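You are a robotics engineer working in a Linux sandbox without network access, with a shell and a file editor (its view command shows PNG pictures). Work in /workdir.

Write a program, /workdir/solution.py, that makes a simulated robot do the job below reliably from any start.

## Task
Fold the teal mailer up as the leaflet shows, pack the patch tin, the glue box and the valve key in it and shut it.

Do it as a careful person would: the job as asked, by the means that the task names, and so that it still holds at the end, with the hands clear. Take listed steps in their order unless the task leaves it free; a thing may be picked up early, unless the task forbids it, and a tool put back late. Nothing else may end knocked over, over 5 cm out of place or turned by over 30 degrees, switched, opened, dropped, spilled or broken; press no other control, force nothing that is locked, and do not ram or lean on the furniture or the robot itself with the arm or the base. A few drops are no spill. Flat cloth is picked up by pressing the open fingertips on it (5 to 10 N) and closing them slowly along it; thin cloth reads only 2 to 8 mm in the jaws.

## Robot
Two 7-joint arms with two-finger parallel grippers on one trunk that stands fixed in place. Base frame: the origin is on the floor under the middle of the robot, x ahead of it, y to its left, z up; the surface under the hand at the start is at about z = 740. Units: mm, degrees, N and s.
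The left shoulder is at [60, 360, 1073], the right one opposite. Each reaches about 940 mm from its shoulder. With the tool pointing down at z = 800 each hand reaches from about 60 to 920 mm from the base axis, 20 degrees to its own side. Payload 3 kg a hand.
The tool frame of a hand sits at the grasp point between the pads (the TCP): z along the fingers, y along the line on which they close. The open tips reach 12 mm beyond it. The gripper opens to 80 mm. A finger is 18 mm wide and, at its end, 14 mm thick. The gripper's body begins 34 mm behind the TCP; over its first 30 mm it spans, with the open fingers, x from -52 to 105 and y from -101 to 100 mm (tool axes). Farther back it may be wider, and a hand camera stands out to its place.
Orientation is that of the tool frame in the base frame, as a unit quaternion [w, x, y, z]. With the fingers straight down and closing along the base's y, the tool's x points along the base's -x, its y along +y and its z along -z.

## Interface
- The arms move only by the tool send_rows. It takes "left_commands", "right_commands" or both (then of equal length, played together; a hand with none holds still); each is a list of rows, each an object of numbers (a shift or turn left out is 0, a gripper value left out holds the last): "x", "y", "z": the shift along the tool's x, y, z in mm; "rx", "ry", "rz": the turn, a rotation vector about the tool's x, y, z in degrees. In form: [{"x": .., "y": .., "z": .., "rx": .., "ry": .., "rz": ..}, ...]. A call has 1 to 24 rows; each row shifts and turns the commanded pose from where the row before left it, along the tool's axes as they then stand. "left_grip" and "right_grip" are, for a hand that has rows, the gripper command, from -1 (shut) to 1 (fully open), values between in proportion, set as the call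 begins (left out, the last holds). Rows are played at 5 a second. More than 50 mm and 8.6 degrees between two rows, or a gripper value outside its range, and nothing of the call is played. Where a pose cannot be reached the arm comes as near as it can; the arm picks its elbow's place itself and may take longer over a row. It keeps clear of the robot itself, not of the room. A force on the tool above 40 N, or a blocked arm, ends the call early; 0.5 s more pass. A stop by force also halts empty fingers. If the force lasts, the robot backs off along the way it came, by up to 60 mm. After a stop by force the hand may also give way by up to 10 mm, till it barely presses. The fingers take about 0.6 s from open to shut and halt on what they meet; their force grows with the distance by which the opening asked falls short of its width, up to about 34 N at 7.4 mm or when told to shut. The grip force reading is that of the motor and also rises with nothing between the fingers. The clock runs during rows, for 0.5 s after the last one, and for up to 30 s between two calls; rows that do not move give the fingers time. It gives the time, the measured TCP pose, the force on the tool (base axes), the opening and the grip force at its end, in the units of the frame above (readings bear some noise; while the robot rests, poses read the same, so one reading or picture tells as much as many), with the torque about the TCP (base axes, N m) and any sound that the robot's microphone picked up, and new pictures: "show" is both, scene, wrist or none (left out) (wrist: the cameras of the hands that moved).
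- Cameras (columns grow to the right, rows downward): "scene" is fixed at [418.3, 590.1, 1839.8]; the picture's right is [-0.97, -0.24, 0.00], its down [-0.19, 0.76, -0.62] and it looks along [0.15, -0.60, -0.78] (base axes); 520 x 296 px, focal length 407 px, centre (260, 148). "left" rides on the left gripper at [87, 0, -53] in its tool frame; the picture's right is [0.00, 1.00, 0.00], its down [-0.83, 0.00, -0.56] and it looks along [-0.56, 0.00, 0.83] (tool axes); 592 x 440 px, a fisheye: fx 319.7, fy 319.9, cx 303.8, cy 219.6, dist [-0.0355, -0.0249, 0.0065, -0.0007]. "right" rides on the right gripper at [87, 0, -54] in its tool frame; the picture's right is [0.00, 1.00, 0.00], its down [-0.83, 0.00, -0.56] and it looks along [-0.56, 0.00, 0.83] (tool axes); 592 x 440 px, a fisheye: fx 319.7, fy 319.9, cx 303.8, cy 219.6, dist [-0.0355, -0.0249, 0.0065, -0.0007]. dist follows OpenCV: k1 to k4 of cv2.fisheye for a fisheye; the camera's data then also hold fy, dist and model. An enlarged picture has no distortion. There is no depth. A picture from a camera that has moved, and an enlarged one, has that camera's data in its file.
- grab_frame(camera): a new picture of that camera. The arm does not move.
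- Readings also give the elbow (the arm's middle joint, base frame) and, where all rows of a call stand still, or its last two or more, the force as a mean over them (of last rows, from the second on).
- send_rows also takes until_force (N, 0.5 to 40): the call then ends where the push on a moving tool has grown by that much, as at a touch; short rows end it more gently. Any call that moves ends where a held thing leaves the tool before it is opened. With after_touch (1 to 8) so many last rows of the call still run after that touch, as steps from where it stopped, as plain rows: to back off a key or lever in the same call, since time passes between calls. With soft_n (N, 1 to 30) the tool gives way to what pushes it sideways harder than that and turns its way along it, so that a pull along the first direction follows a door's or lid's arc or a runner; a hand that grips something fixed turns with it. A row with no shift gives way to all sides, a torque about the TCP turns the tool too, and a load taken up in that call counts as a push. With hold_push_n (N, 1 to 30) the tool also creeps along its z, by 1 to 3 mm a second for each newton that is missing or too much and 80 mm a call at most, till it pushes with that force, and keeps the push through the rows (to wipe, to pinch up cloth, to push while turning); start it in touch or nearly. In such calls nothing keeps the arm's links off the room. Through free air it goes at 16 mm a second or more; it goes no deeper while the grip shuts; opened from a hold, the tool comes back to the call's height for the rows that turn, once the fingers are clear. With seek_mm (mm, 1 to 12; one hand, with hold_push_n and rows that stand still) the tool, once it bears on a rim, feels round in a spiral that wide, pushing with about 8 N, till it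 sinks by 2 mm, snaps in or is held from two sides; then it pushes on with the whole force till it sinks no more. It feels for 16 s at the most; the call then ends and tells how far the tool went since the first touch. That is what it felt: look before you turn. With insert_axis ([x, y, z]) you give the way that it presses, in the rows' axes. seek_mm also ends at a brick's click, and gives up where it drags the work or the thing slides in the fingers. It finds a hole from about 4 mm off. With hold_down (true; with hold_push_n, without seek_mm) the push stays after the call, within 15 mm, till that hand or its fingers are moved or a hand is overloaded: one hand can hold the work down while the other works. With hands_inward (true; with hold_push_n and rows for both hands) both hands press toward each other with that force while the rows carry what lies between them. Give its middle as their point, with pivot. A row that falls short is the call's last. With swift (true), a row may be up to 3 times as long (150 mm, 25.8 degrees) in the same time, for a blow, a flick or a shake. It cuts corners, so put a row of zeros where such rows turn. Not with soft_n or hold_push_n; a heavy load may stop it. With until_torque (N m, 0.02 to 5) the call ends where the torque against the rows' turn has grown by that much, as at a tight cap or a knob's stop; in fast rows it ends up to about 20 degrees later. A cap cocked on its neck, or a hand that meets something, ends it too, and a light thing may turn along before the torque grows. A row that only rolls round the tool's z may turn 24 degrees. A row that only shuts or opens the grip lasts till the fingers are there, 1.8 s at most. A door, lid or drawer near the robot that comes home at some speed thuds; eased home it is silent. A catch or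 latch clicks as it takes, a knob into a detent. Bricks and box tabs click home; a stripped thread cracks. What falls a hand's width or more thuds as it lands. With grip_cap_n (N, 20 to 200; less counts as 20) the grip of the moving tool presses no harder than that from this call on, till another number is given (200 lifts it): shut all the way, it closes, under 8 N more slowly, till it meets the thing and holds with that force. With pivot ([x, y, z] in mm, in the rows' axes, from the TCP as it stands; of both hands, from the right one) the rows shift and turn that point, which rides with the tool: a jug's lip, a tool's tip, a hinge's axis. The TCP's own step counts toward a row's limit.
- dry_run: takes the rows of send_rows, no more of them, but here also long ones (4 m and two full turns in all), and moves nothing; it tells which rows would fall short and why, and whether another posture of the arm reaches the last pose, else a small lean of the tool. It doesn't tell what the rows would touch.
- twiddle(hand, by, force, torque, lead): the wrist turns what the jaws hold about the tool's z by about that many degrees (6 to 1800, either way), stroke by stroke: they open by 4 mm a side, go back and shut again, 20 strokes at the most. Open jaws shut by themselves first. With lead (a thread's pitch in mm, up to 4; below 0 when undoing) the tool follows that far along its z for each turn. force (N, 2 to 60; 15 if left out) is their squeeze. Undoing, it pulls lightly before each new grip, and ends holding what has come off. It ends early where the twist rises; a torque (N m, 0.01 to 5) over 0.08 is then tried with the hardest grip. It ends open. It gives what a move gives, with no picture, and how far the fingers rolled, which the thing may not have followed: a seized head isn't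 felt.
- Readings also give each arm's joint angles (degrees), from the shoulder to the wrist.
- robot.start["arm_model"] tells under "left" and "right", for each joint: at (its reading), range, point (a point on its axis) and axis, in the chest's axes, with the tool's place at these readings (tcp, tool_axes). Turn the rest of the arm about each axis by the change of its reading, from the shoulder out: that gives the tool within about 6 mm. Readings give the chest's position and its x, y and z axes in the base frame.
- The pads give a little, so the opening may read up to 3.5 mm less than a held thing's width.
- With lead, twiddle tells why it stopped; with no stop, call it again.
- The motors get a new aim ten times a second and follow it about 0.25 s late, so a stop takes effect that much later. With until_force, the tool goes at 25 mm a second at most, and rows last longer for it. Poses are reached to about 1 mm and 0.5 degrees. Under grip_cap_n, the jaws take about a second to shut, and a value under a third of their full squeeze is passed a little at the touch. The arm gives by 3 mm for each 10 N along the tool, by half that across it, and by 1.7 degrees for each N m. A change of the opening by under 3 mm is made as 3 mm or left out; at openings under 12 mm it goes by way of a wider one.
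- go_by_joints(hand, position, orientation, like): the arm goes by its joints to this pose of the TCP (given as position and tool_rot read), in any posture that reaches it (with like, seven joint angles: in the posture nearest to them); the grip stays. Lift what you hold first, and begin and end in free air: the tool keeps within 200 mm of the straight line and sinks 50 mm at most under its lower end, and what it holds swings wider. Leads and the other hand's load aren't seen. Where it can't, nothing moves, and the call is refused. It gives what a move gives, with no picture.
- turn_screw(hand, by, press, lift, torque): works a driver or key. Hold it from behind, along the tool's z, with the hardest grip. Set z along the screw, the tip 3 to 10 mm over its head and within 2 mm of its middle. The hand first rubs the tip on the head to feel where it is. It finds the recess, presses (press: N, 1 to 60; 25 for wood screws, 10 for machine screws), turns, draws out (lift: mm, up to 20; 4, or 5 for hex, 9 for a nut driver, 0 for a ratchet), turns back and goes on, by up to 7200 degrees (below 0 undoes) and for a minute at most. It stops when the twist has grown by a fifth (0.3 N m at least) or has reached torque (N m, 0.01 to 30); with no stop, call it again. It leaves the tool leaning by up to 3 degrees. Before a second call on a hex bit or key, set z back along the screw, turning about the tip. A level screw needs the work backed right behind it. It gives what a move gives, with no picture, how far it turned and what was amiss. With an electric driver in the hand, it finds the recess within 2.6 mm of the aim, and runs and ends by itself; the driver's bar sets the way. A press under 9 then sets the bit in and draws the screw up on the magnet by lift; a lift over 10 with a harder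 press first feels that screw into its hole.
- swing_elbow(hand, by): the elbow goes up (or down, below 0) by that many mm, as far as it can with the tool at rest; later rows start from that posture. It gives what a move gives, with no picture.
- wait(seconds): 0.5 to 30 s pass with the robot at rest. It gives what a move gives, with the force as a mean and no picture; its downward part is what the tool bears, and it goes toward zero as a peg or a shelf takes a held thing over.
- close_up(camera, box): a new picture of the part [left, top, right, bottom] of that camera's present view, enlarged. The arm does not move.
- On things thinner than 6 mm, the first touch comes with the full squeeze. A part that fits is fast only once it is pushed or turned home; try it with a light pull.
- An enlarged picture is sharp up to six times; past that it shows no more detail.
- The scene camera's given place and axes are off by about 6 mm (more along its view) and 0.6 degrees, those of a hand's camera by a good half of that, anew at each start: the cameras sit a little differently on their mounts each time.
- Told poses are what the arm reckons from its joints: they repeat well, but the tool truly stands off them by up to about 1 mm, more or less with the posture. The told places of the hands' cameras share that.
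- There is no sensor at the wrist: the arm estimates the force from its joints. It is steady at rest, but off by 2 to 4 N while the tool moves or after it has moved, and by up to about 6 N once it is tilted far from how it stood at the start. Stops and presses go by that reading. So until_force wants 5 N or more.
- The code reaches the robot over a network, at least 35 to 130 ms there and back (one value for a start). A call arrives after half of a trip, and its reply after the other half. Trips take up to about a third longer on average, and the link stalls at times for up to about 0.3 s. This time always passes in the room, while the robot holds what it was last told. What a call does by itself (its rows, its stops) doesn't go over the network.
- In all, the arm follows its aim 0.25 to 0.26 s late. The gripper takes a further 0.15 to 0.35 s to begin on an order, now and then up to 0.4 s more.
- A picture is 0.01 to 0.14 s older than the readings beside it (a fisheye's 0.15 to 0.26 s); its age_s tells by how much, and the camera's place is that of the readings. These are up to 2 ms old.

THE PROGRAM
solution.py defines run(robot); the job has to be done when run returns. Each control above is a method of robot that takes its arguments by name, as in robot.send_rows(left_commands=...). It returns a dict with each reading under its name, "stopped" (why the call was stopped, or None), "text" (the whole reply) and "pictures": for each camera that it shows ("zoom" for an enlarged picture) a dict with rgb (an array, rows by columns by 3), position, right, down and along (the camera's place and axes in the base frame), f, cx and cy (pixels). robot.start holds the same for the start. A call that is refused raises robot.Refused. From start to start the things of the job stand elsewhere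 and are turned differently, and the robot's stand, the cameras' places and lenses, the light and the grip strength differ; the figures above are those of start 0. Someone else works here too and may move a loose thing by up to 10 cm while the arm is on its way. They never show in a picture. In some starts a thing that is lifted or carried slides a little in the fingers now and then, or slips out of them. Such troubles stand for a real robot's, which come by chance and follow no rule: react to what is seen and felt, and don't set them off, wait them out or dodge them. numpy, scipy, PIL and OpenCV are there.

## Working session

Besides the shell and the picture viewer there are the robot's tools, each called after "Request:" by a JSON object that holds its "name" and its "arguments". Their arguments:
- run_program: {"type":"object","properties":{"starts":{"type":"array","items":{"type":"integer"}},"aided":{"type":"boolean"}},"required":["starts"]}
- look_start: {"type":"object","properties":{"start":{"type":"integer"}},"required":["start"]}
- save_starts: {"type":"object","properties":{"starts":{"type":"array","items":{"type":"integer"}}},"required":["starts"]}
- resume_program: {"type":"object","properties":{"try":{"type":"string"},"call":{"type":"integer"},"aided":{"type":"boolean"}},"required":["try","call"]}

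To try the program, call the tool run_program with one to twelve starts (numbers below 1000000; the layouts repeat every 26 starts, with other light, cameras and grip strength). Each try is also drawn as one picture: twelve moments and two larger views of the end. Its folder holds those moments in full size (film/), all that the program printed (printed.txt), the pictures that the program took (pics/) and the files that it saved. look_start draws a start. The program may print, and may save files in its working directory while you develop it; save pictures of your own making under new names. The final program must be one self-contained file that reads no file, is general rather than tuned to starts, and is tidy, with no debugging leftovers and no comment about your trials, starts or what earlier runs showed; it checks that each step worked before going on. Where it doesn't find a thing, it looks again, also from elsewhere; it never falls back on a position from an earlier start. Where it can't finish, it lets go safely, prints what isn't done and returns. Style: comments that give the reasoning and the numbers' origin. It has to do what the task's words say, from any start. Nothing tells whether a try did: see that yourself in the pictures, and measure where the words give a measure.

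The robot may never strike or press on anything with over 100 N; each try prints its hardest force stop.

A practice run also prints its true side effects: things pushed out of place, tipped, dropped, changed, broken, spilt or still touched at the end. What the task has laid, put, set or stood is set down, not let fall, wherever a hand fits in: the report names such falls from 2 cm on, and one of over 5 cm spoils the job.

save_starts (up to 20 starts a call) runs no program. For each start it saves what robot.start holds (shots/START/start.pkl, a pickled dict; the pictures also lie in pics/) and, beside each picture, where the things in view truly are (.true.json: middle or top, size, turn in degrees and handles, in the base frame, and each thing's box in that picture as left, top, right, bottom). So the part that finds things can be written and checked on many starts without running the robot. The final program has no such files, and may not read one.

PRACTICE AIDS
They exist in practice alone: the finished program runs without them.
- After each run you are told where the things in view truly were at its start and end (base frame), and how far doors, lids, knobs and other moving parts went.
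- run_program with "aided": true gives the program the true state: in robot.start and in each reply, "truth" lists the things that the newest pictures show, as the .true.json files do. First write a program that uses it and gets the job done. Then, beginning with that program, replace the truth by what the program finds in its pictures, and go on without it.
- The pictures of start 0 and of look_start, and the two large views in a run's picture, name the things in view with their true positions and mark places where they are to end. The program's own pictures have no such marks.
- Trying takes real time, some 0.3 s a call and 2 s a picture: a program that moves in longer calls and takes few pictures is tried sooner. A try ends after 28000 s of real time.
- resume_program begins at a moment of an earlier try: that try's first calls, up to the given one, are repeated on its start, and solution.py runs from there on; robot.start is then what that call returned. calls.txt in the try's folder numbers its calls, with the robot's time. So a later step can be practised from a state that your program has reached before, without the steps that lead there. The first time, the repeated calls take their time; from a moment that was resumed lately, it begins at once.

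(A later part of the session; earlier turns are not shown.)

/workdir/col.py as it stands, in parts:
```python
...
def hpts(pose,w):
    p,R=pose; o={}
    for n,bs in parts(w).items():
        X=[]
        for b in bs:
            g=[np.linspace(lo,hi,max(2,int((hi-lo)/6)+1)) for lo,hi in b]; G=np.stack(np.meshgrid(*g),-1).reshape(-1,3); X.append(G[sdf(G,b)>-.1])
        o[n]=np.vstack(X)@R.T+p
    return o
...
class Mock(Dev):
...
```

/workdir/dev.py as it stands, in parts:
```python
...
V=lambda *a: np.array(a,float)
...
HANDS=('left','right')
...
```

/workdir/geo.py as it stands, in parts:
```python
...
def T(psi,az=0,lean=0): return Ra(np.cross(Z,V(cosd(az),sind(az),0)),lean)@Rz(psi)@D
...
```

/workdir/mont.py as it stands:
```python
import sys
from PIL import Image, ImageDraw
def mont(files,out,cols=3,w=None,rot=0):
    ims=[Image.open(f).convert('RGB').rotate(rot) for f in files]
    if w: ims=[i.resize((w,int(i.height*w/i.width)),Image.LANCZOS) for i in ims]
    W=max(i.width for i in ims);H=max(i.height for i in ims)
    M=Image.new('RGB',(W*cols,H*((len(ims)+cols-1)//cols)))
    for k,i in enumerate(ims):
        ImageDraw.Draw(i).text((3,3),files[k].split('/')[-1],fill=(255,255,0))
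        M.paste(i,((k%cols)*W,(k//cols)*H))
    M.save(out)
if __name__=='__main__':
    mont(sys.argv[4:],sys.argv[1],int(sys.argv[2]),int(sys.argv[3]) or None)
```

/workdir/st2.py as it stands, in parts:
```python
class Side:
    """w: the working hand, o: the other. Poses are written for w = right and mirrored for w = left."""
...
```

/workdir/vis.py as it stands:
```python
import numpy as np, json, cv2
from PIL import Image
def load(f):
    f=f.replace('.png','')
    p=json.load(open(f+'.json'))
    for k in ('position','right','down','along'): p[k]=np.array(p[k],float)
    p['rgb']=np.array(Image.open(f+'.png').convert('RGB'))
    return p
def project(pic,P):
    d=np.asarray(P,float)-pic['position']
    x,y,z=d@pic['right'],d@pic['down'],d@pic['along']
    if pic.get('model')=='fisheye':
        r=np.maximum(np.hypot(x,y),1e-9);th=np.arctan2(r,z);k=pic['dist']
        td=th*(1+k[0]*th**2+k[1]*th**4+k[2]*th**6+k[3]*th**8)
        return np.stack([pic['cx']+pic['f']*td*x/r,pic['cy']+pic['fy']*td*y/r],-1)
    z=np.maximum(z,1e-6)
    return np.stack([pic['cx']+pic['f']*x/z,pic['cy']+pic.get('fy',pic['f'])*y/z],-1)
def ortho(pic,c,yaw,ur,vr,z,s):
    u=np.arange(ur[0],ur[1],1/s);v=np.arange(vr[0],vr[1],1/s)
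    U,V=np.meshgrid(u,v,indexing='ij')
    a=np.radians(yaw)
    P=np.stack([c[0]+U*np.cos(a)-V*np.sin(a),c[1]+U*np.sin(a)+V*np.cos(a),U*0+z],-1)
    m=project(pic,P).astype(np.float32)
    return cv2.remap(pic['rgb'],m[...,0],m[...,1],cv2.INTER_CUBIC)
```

Request:
{"name": "resume_program", "arguments": {"try": "058_start15", "call": 312, "aided": true}}

```text
start 15: the program ran to its end; ended at 602 s after 61 calls; force stops 0; side effects: rk box left side is still touched; rk box left inner is still touched; picture: runs/059_start15/film.png
truly, at the start (base frame, mm): teal mailer middle [571.0, 50.0, 742.0], turned -90.0 degrees; patch tin middle [810.0, 338.0, 748.0], turned 35.0 degrees; teal mailer inside top [575.0, 50.0, 743.0], turned -90.0 degrees; glue box middle [575.0, -290.0, 748.0], turned 49.0 degrees; valve key middle [660.0, -222.0, 748.0], turned -101.0 degrees; teal mailer left inner wall middle [573.0, 232.0, 742.0], turned to -0.0 degrees (shut 90.0, open 0.0); teal mailer left wall top middle [573.0, 200.0, 742.0], turned to -0.0 degrees (shut 90.0, open 0.0); teal mailer left outer wall middle [572.0, 168.0, 742.0], turned to 0.0 degrees (shut 90.0, open 0.0); teal mailer left back ear middle [651.0, 157.0, 741.0], turned to 0.0 degrees (shut 90.0, open 0.0); teal mailer right inner wall middle [570.0, -131.0, 742.0], turned to -0.0 degrees (shut 90.0, open 0.0); teal mailer left front ear middle [493.0, 159.0, 742.0], turned to 0.0 degrees (shut 90.0, open 0.0); teal mailer right wall top middle [570.0, -99.0, 742.0], turned to -0.0 degrees (shut 90.0, open 0.0); teal mailer left lid wing middle [732.0, 147.0, 741.0], turned to 0.0 degrees (shut 90.0, open 0.0); teal mailer right outer wall middle [570.0, -67.0, 742.0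], turned to 0.0 degrees (shut 90.0, open 0.0); teal mailer right front ear middle [491.0, -56.0, 742.0], turned to 0.0 degrees (shut 90.0, open 0.0); teal mailer right back ear middle [649.0, -58.0, 741.0], turned to -0.0 degrees (shut 90.0, open 0.0)
truly, at the end (base frame, mm): teal mailer middle [515.0, 35.0, 742.0], turned -85.0 degrees; patch tin middle [810.0, 338.0, 748.0], turned 35.0 degrees; teal mailer inside top [519.0, 35.0, 743.0], turned -85.0 degrees; teal mailer left front ear middle [478.0, 117.0, 770.0], turned to 89.5 degrees (shut 90.0, open 0.0); teal mailer left wall top middle [507.0, 120.0, 800.0], turned to 81.6 degrees (shut 90.0, open 0.0); teal mailer left inner wall middle [508.0, 117.0, 773.0], turned to 98.8 degrees (shut 90.0, open 0.0); teal mailer left outer wall middle [507.0, 123.0, 771.0], turned to 89.7 degrees (shut 90.0, open 0.0); teal mailer right lid wing middle [554.0, -34.0, 850.0], turned to 103.5 degrees (shut 90.0, open 0.0); teal mailer right wall top middle [522.0, -50.0, 800.0], turned to 82.0 degrees (shut 90.0, open 0.0); teal mailer front wall middle [463.0, 30.0, 770.0], turned to 89.6 degrees (shut 90.0, open 0.0); teal mailer left lid wing middle [559.0, 137.0, 850.0], turned to 0.8 degrees (shut 90.0, open 0.0); teal mailer right outer wall middle [523.0, -53.0, 771.0], turned to 89.6 degrees (shut 90.0, open 0.0); teal mailer right inner wall middle [522.0, -46.0, 772.0], turned to 97.2 degrees (shut 90.0, open 0.0); teal mailer lid middle [568.0, 40.0, 850.0], turned to -1.0 degrees (shut 90.0, open 0.0); teal mailer back wall middle [566.0, 40.0, 771.0], turned to 89.4 degrees (shut 90.0, open 0.0); teal mailer tuck flap middle [546.0, 37.0, 908.0], turned to 71.6 degrees (shut 90.0, open 0.0)
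truly, parts that move: teal mailer left inner wall turns from 90 (shut) to 0 (open) degrees: -0 at the start, -0 to 98.8 on the way, 98.8 at the end; teal mailer left wall top turns from 90 (shut) to 0 (open) degrees: -0 at the start, -0 to 83.3 on the way, 81.6 at the end; teal mailer left outer wall turns from 90 (shut) to 0 (open) degrees: 0 at the start, 0 to 90.4 on the way, 89.7 at the end; teal mailer left back ear turns from 90 (shut) to 0 (open) degrees: 0 at the start, 0 to 89.5 on the way, 89.5 at the end; teal mailer right inner wall turns from 90 (shut) to 0 (open) degrees: -0 at the start, -0 to 97.3 on the way, 97.2 at the end; teal mailer left front ear turns from 90 (shut) to 0 (open) degrees: 0 at the start, 0 to 90 on the way, 89.5 at the end; teal mailer right wall top turns from 90 (shut) to 0 (open) degrees: -0 at the start, -0 to 82 on the way, 82 at the end; teal mailer left lid wing turns from 90 (shut) to 0 (open) degrees: 0 at the start, 0 to 0.8 on the way, 0.8 at the end
   T[3]  ([515.0, 35.0, 742.0], -85.0, 0) F=89.5 B=89.5 lfe=89.5 lbe=89.5 lo=89.8 lt=83.0 li=97.4 ri=97.3 lid=1.1 lw=0.8 tuck=72.1
   T[11] at 150 for 0 w 21.4 F 0.5 ([515.0, 35.0, 743.0], -85.0, 1) rw=147.8
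   T[14] rest ([515.0, 35.0, 742.0], -85.0, 0) rw=80.1
   T[18] at 150 for 25 w 20.7 F 0.2 ([515.0, 36.0, 742.0], -85.0, 0) rw=149.0
   T[21] rest ([515.0, 35.0, 742.0], -85.0, 0) rw=88.3
   T[24] at 164 for 0 w 13.3 F 1.3 ([515.0, 36.0, 742.0], -85.0, 0) rw=163.2
   T[27] rest ([515.0, 35.0, 742.0], -85.0, 0) rw=93.0
   T[31] at 164 for 25 w 12.6 F 1.2 ([515.0, 35.0, 742.0], -85.0, 0) rw=164.9
   T[34] rest ([515.0, 35.0, 742.0], -85.0, 0) rw=97.7
   T[37] at 170 for 0 w 9.2 F 0.8 ([515.0, 35.0, 742.0], -85.0, 0) rw=170.1
   T[40] rest ([515.0, 35.0, 742.0], -85.0, 0) rw=99.8
   T[43] at 176 for 0 w 7.1 F 8.1 ([515.0, 37.0, 742.0], -85.0, 0) rw=172.0
   T[46] rest ([515.0, 35.0, 742.0], -85.0, 0) rw=101.6
   T[49] at 180 for 0 w 6.5 F 38.1 ([515.0, 37.0, 742.0], -85.0, 0) rw=172.0
   T[52] rest ([515.0, 35.0, 742.0], -85.0, 0) rw=102.5
   T[56] at 180 for 20 w 6.5 F 38.1 ([515.0, 37.0, 742.0], -85.0, 0) rw=172.0
   T[59] rest ([515.0, 35.0, 742.0], -85.0, 0) rw=103.5
   T[61] 30 s later ([515.0, 35.0, 742.0], -85.0, 0) rw=103.5
```

```bash
cd /workdir; cat > t8.py <<'E'
from col import *
d=Mock({},L=(V(0,255,200),T(-90)),R=(V(-50,-255,200),T(0))); R,L=Side(d,'right'),Side(d,'left'); d.check=False
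marks=[]
def run(f,*a):
    n=len(d.path); f(*a); X=[]
    for q in d.path[n:]:
        for h in HANDS:
            if q[h][0][2]<150:
                for k,x in hpts(q[h],60).items(): X.append(x[x[:,2]<30])
    X=np.vstack(X) if X else np.zeros((0,3))
    X=X[(abs(X[:,1])>120)]
    print(f.__name__, (X.min(0),X.max(0)) if len(X) else None)
run(reverse_lift,d); run(front_wall,d); run(back_wall,d); run(ears,R); run(ears,L); run(grip_lid,L,90); run(flap_up,L); run(roll_wall,L); run(drop_lid,L,89); run(grip_lid,R,88); run(flap_up,R); run(roll_wall,R); run(drop_lid,R,89)
run(grip_wall,R,30,-20); run(crease_tuck,R); run(fold_wing,R); run(leave_wall,R); run(hold_wall,R)
E
python t8.py; cat kin.py | head -40
```

```text
reverse_lift (array([-205.3, -129. ,   -0.4]), array([-118. , -122.9,   30. ]))
front_wall (array([-205.3, -131. ,   -0.4]), array([-118. , -122.9,   30. ]))
back_wall (array([ -54. , -198.3,   -6. ]), array([279.3, 302.2,  30. ]))
ears (array([ -98.9, -271.6,   15.8]), array([105.7, 173.6,  29.8]))
ears (array([ -98.9, -173.6,   15.8]), array([105.7, 271.6,  29.8]))
grip_lid None
flap_up (array([-86. , 191.2,  19.6]), array([  2. , 318.4,  29.8]))
roll_wall (array([-16.8, 121.3,  22.3]), array([  0.8, 301.1,  29.6]))
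drop_lid None
grip_lid None
flap_up (array([ -86. , -318.4,   19.6]), array([   2. , -191.2,   29.8]))
roll_wall (array([ -16.8, -301.1,   22.3]), array([   0.8, -121.3,   29.6]))
drop_lid None
grip_wall None
crease_tuck None
fold_wing None
leave_wall None
hold_wall (array([-108.6,  156.3,   17.1]), array([-58.9, 197.4,  29.5]))
import numpy as np, pickle
from scipy.spatial.transform import Rotation as Rot
from dev import *
_s=pickle.load(open('/workdir/shots/7/start.pkl','rb')); AM=_s['arm_model']; CH=V(0,0,1073)
def rod(a,t):
    K=np.array([[0,-a[2],a[1]],[a[2],0,-a[0]],[-a[1],a[0],0]]); return np.eye(3)+np.sin(t)*K+(1-np.cos(t))*K@K
def fk(h,q):
    m=AM[h]; R=np.eye(3); t=np.zeros(3); P=[];A=[]
    for i in range(7):
        p=V(*m['point'][i]); a=V(*m['axis'][i]); a/=np.linalg.norm(a)
        P.append(R@p+t+CH); A.append(R@a)
        r=rod(a,np.radians(q[i]-m['at'][i])); t=t+R@(p-r@p); R=R@r
    return R@V(*m['tcp'])+t+CH, R@np.array(m['tool_axes']).T, np.array(P), np.array(A)
def ik(h,p,R,q0,null=None,n=200):
    q=np.array(q0,float); lim=np.array(AM[h]['range'])
    for it in range(n):
        pc,Rc,P,A=fk(h,q)
        e=np.r_[(p-pc)/300,Rot.from_matrix(R@Rc.T).as_rotvec()]
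        J=np.r_[np.cross(A,pc-P).T/300,A.T]
        Ji=J.T@np.linalg.inv(J@J.T+1e-4*np.eye(6))
        dq=Ji@e
        if null is not None and it<n-20:
            dq+=(np.eye(7)-Ji@J)@np.radians(null-q)*.3
        dq*=min(1,.3/max(1e-9,abs(dq).max()))
        q=np.clip(q+np.degrees(dq),lim[:,0]+2,lim[:,1]-2)
        if np.linalg.norm(e)<1e-4 and abs(dq).max()<1e-3: break
    return q,np.linalg.norm(e)
def caps(h,q):
    p,R,P,A=fk(h,q); E,W=P[3],P[4]; f=A[4]*np.sign(A[4]@(W-E))
    z=R[:,2]; j7=p-z*((p-W)@z)
    return {'upper':(P[0],P[2],60),'elbow':(E-A[3]*60,E+A[3]*60,60),'fore':(W-f*384,W-f*200,60),'fore2':(W-f*200,W,55),
     'w6':(W-A[5]*60,W+A[5]*60,55),'l7':(j7-z*50,p-z*100,45),
     'hand':(p-z*62-R[:,1]*75,p-z*62+R[:,1]*75,30),'cam':(p-z*55+R[:,0]*40,p-z*55+R[:,0]*87,22)}
def segd(a,b,c,d):
    t=np.linspace(0,1,25)[:,None]; X=a+(b-a)*t; u=d-c
    s=np.clip((X-c)@u/(u@u),0,1)[:,None]; return np.linalg.norm(X-c-s*u,axis=1).min()
def clear(ql,qr,k=3):
    L,Rr=caps('left',ql),caps('right',qr)
    return sorted((round(segd(*a[:2],*b[:2])-a[2]-b[2]),i,j) for i,a in L.items() for j,b in Rr.items())[:k]
QL=V(20,0,0,125,0,55,20); QR=V(20,0,0,125,0,55,20)
```

```bash
cd /workdir; grep -h '  [!J] ' runs/*/printed.txt | sed -E 's/^  [!J] [0-9]* ?//; s/[0-9]+(\.[0-9]+)?/N/g' | cut -c1-330 | sort | uniq -c | sort -rn | head -24; python - <<'E'
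import pickle
s=pickle.load(open('shots/3/start.pkl','rb')); print(s['text'][:1500])
E
head -c 900 runs/058_start15/calls.txt
```

```text
     12 stops so far: N, the hardest at N N
      8 stopped in row N (right hand): the force on the tool passed its limit at N N (the readings are from after the stop); the commanded pose is now the measured one
      8 right hand out of reach, approached as far as the arm can: row N (row N: the arm would meet the other arm; short by N mm and N degrees)
      6 stops so far: N, the hardest at N N | stopped in row N (right hand): the force on the tool passed its limit at N N (the readings are from after the stop); the commanded pose is now the measured one
      6 stopped in row N (right hand): the held thing left the tool; the commanded pose is now the measured one
      6 stopped in row N (left hand): the force on the tool passed its limit at N N (the readings are from after the stop); the commanded pose is now the measured one
      4 stopped in row N (left hand): the held thing left the tool; the commanded pose is now the measured one
      4 right [  N.   N.    N.  N.   -N.   N.  -N] [N, -N, N, N, N, N, -N] 
      3 left [   N.    N.     N.   N.    N   N -N] [-N, -N, N, N, N, N, -N] 
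      3 heard: click
      2 right [  N.  N.   N. N.  -N.  N. -N.] [N, -N, N, N, N, N, -N] 
      2 right [  N.   N.    N.  N.   N  N  N] [-N, N, -N, N, N, N, N] 
      2 left hand out of reach, approached as far as the arm can: row N (row N: joint N at its end (N is at the shoulder); short by N mm and N degrees)
      2 left [  N.   N.    N.  N.   N  N  N] [-N, N, -N, N, N, N, N] 
      1 stopped in row N (right hand): the force on the tool changed by as much as was asked; the commanded pose now lies on the row's line, as far along as the tool got
      1 stopped in row N (left hand): the force on the tool changed by as much as was asked; the commanded pose now lies on the row's line, as far along as the tool got
      1 right hand out of reach, approached as far as the arm can: row N (row N: the arm is stretched; short by N mm and N degrees)
      1 right hand out of reach, approached as far as the arm can: row N (row N: the arm can't take that pose from this posture; short by N mm and N degrees)
      1 right [  N.   N.    N.  N.   N.   N  N] [-N, N, -N, N, N, N, N] 
      1 left [  N.   N.    N.  N.   N  N  N] [-N, -N, N, N, N, N, N] 
      1 heard: thud, thud
time_s: 0.0
left_position: [483.7, -33.3, 1058.1]
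left_tool_rot: [-0.001, 0.0, 1.0, 0.001]
left_ft_force: [0.0, 0.0, 0.0]
left_ft_torque: [0.0, 0.0, 0.0]
left_grip_width: 80.0
left_grasp_force: 0.0
left_joint angles: [36.7, 5.9, 6.4, 113.1, -0.8, 61.1, 43.4]
left_elbow: [145.9, 284.0, 1379.1]
right_position: [406.7, -515.2, 1019.0]
right_tool_rot: [-0.002, 0.0, 1.0, 0.001]
right_ft_force: [0.0, 0.0, 0.0]
right_ft_torque: [0.0, 0.0, 0.0]
right_grip_width: 80.0
right_grasp_force: 0.1
right_joint angles: [-26.6, -25.7, 2.5, 153.0, 1.3, 52.9, -25.1]
right_elbow: [6.0, -329.0, 1394.0]
chest position: [0.1, 0.0, 1072.9]
chest axes: [[1.0, 0.0, 0.0], [0.0, 1.0, 0.0], [0.0, 0.0, 1.0]]
1 0.1 s grab_frame
2 0.2 s grab_frame
3 0.3 s grab_frame
4 3.3 s send_rows
5 6.3 s send_rows
6 7.5 s send_rows
7 10.1 s send_rows
8 13.3 s send_rows
9 14.3 s send_rows
10 15.5 s send_rows
11 16.5 s send_rows
12 16.6 s grab_frame
13 17.4 s send_rows
14 18.6 s send_rows
15 21.2 s send_rows
16 22.6 s send_rows
17 23.8 s send_rows
18 25.0 s send_rows
19 26.0 s send_rows
20 26.1 s grab_frame
21 27.7 s send_rows
22 28.9 s send_rows
23 30.1 s send_rows
24 32.6 s send_rows
25 36.8 s send_rows
26 38.0 s send_rows
27 41.8 s send_rows
28 41.9 s grab_frame
29 45.1 s send_rows
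30 45.9 s send_rows
31 47.1 s send_rows
32 48.1 s send_rows
33 48.2 s grab_frame
34 48.3 s grab_frame
35 48.4 s grab_frame
36 48.5 s grab_frame
37 49.5 s send_rows
38 50.7 s send_rows
39 53.7 s send_rows
40 53.8 s grab_frame
41 54.6 s send_rows
42 55.8 s send_rows
43 61.2 s send_rows
44 62.0 s send_rows
45 62.1 s grab_frame
46 
```

```bash
cd /workdir; python mont.py pics/m.png 4 400 $(for i in 0 1 3 6 8 12; do echo shots/$i/pics/000_left.png shots/$i/pics/000_right.png; done)
```

```text
(no output)
```

View /workdir/pics/m.png

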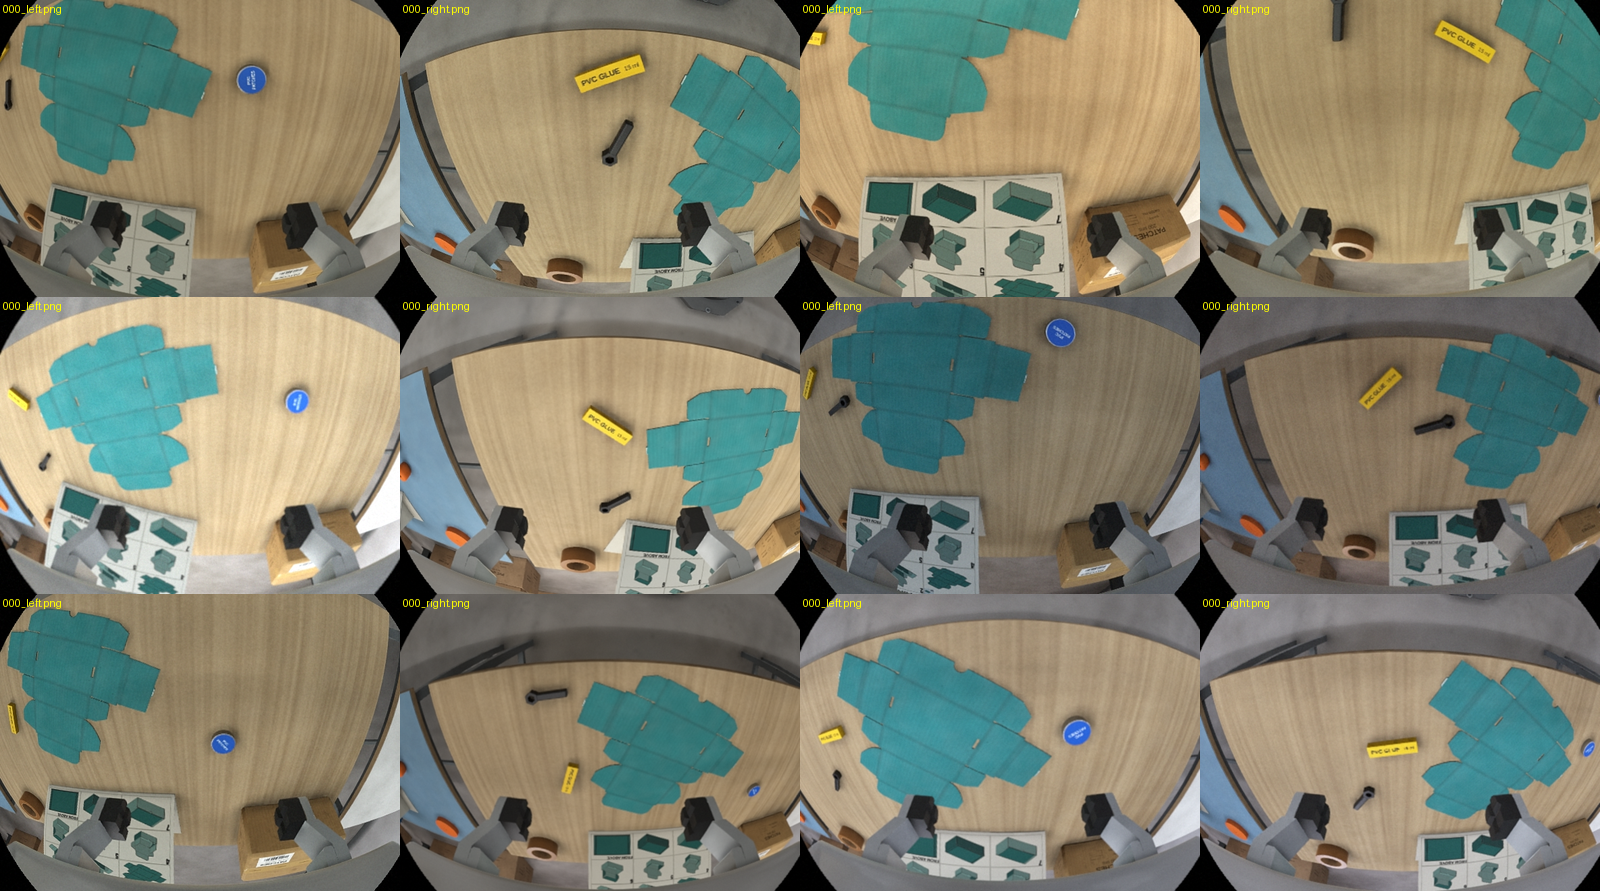

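```bash
cd /workdir; cat > t9.py <<'E'
from vis import *
import json
np.set_printoptions(precision=2,suppress=True,linewidth=200)
rows={k:[] for k in ('teal','tin','glue','key','wood','noise')}
for s in range(26):
    T={}
    for c in ['scene','left','right']:
        for t in json.load(open(f'shots/{s}/pics/000_{c}.true.json'))['things']: T[t['name']]=t
    for c in ('left','right'):
        p=load(f'shots/{s}/pics/000_{c}'); im=p['rgb'].astype(float)
        x=im[:300].reshape(-1,3); w=np.median(x[(x[:,0]>1.15*x[:,2])&(x[:,0]>50)],0); rows['wood'].append(w)
        for n,k in (('teal mailer','teal'),('patch tin','tin'),('glue box','glue'),('valve key','key')):
            t=T[n]; a=np.radians(t['yaw']); d=np.array([np.cos(a),np.sin(a),0]); P=np.array(t['centre'])+[0,0,8 if k!='teal' else 1]+np.linspace(-20,20,15)[:,None]*d
            q=project(p,P)
            if q[:,0].min()>20 and q[:,0].max()<570 and q[:,1].min()>5 and q[:,1].max()<290:
                v=im[q[:,1].astype(int),q[:,0].astype(int)]; rows[k].append(np.median(v,0)/w)
                if k=='teal': rows['noise'].append(v.std(0))
for k,v in rows.items():
    v=np.array(v); print(k,len(v),v.min(0),np.median(v,0),v.max(0),'R/G',np.percentile(v[:,0]/v[:,1],[0,50,100]),'B/G',np.percentile(v[:,2]/v[:,1],[0,50,100]))
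E
python t9.py; ls runs/049_start15/pics | wc -l; P=runs/049_start15/pics; python mont.py pics/m.png 4 400 $(ls $P/*_left.png $P/*_right.png | awk 'NR%6==0' | head -16)
```

```text
teal 50 [0.32 0.82 1.06] [0.34 0.91 1.18] [0.37 0.98 1.27] R/G [0.36 0.38 0.41] B/G [1.28 1.3  1.33]
tin 23 [0.26 0.64 1.52] [0.6  0.97 1.76] [0.83 1.2  2.13] R/G [0.39 0.6  0.72] B/G [1.51 2.01 2.66]
glue 27 [0.85 0.82 0.35] [1.14 1.11 0.45] [1.39 1.39 0.74] R/G [0.96 1.02 1.06] B/G [0.27 0.4  0.66]
key 31 [0.26 0.28 0.33] [0.36 0.4  0.5 ] [1.08 1.1  1.15] R/G [0.84 0.9  0.98] B/G [1.04 1.27 1.34]
wood 52 [124. 108.  78.] [170.5 146.  113. ] [224. 202. 160.] R/G [1.1  1.15 1.23] B/G [0.72 0.77 0.83]
noise 50 [1.03 0.8  0.81] [2.38 2.03 1.98] [3.99 3.07 3.3 ] R/G [0.78 1.12 2.3 ] B/G [0.81 1.01 1.29]
58
```

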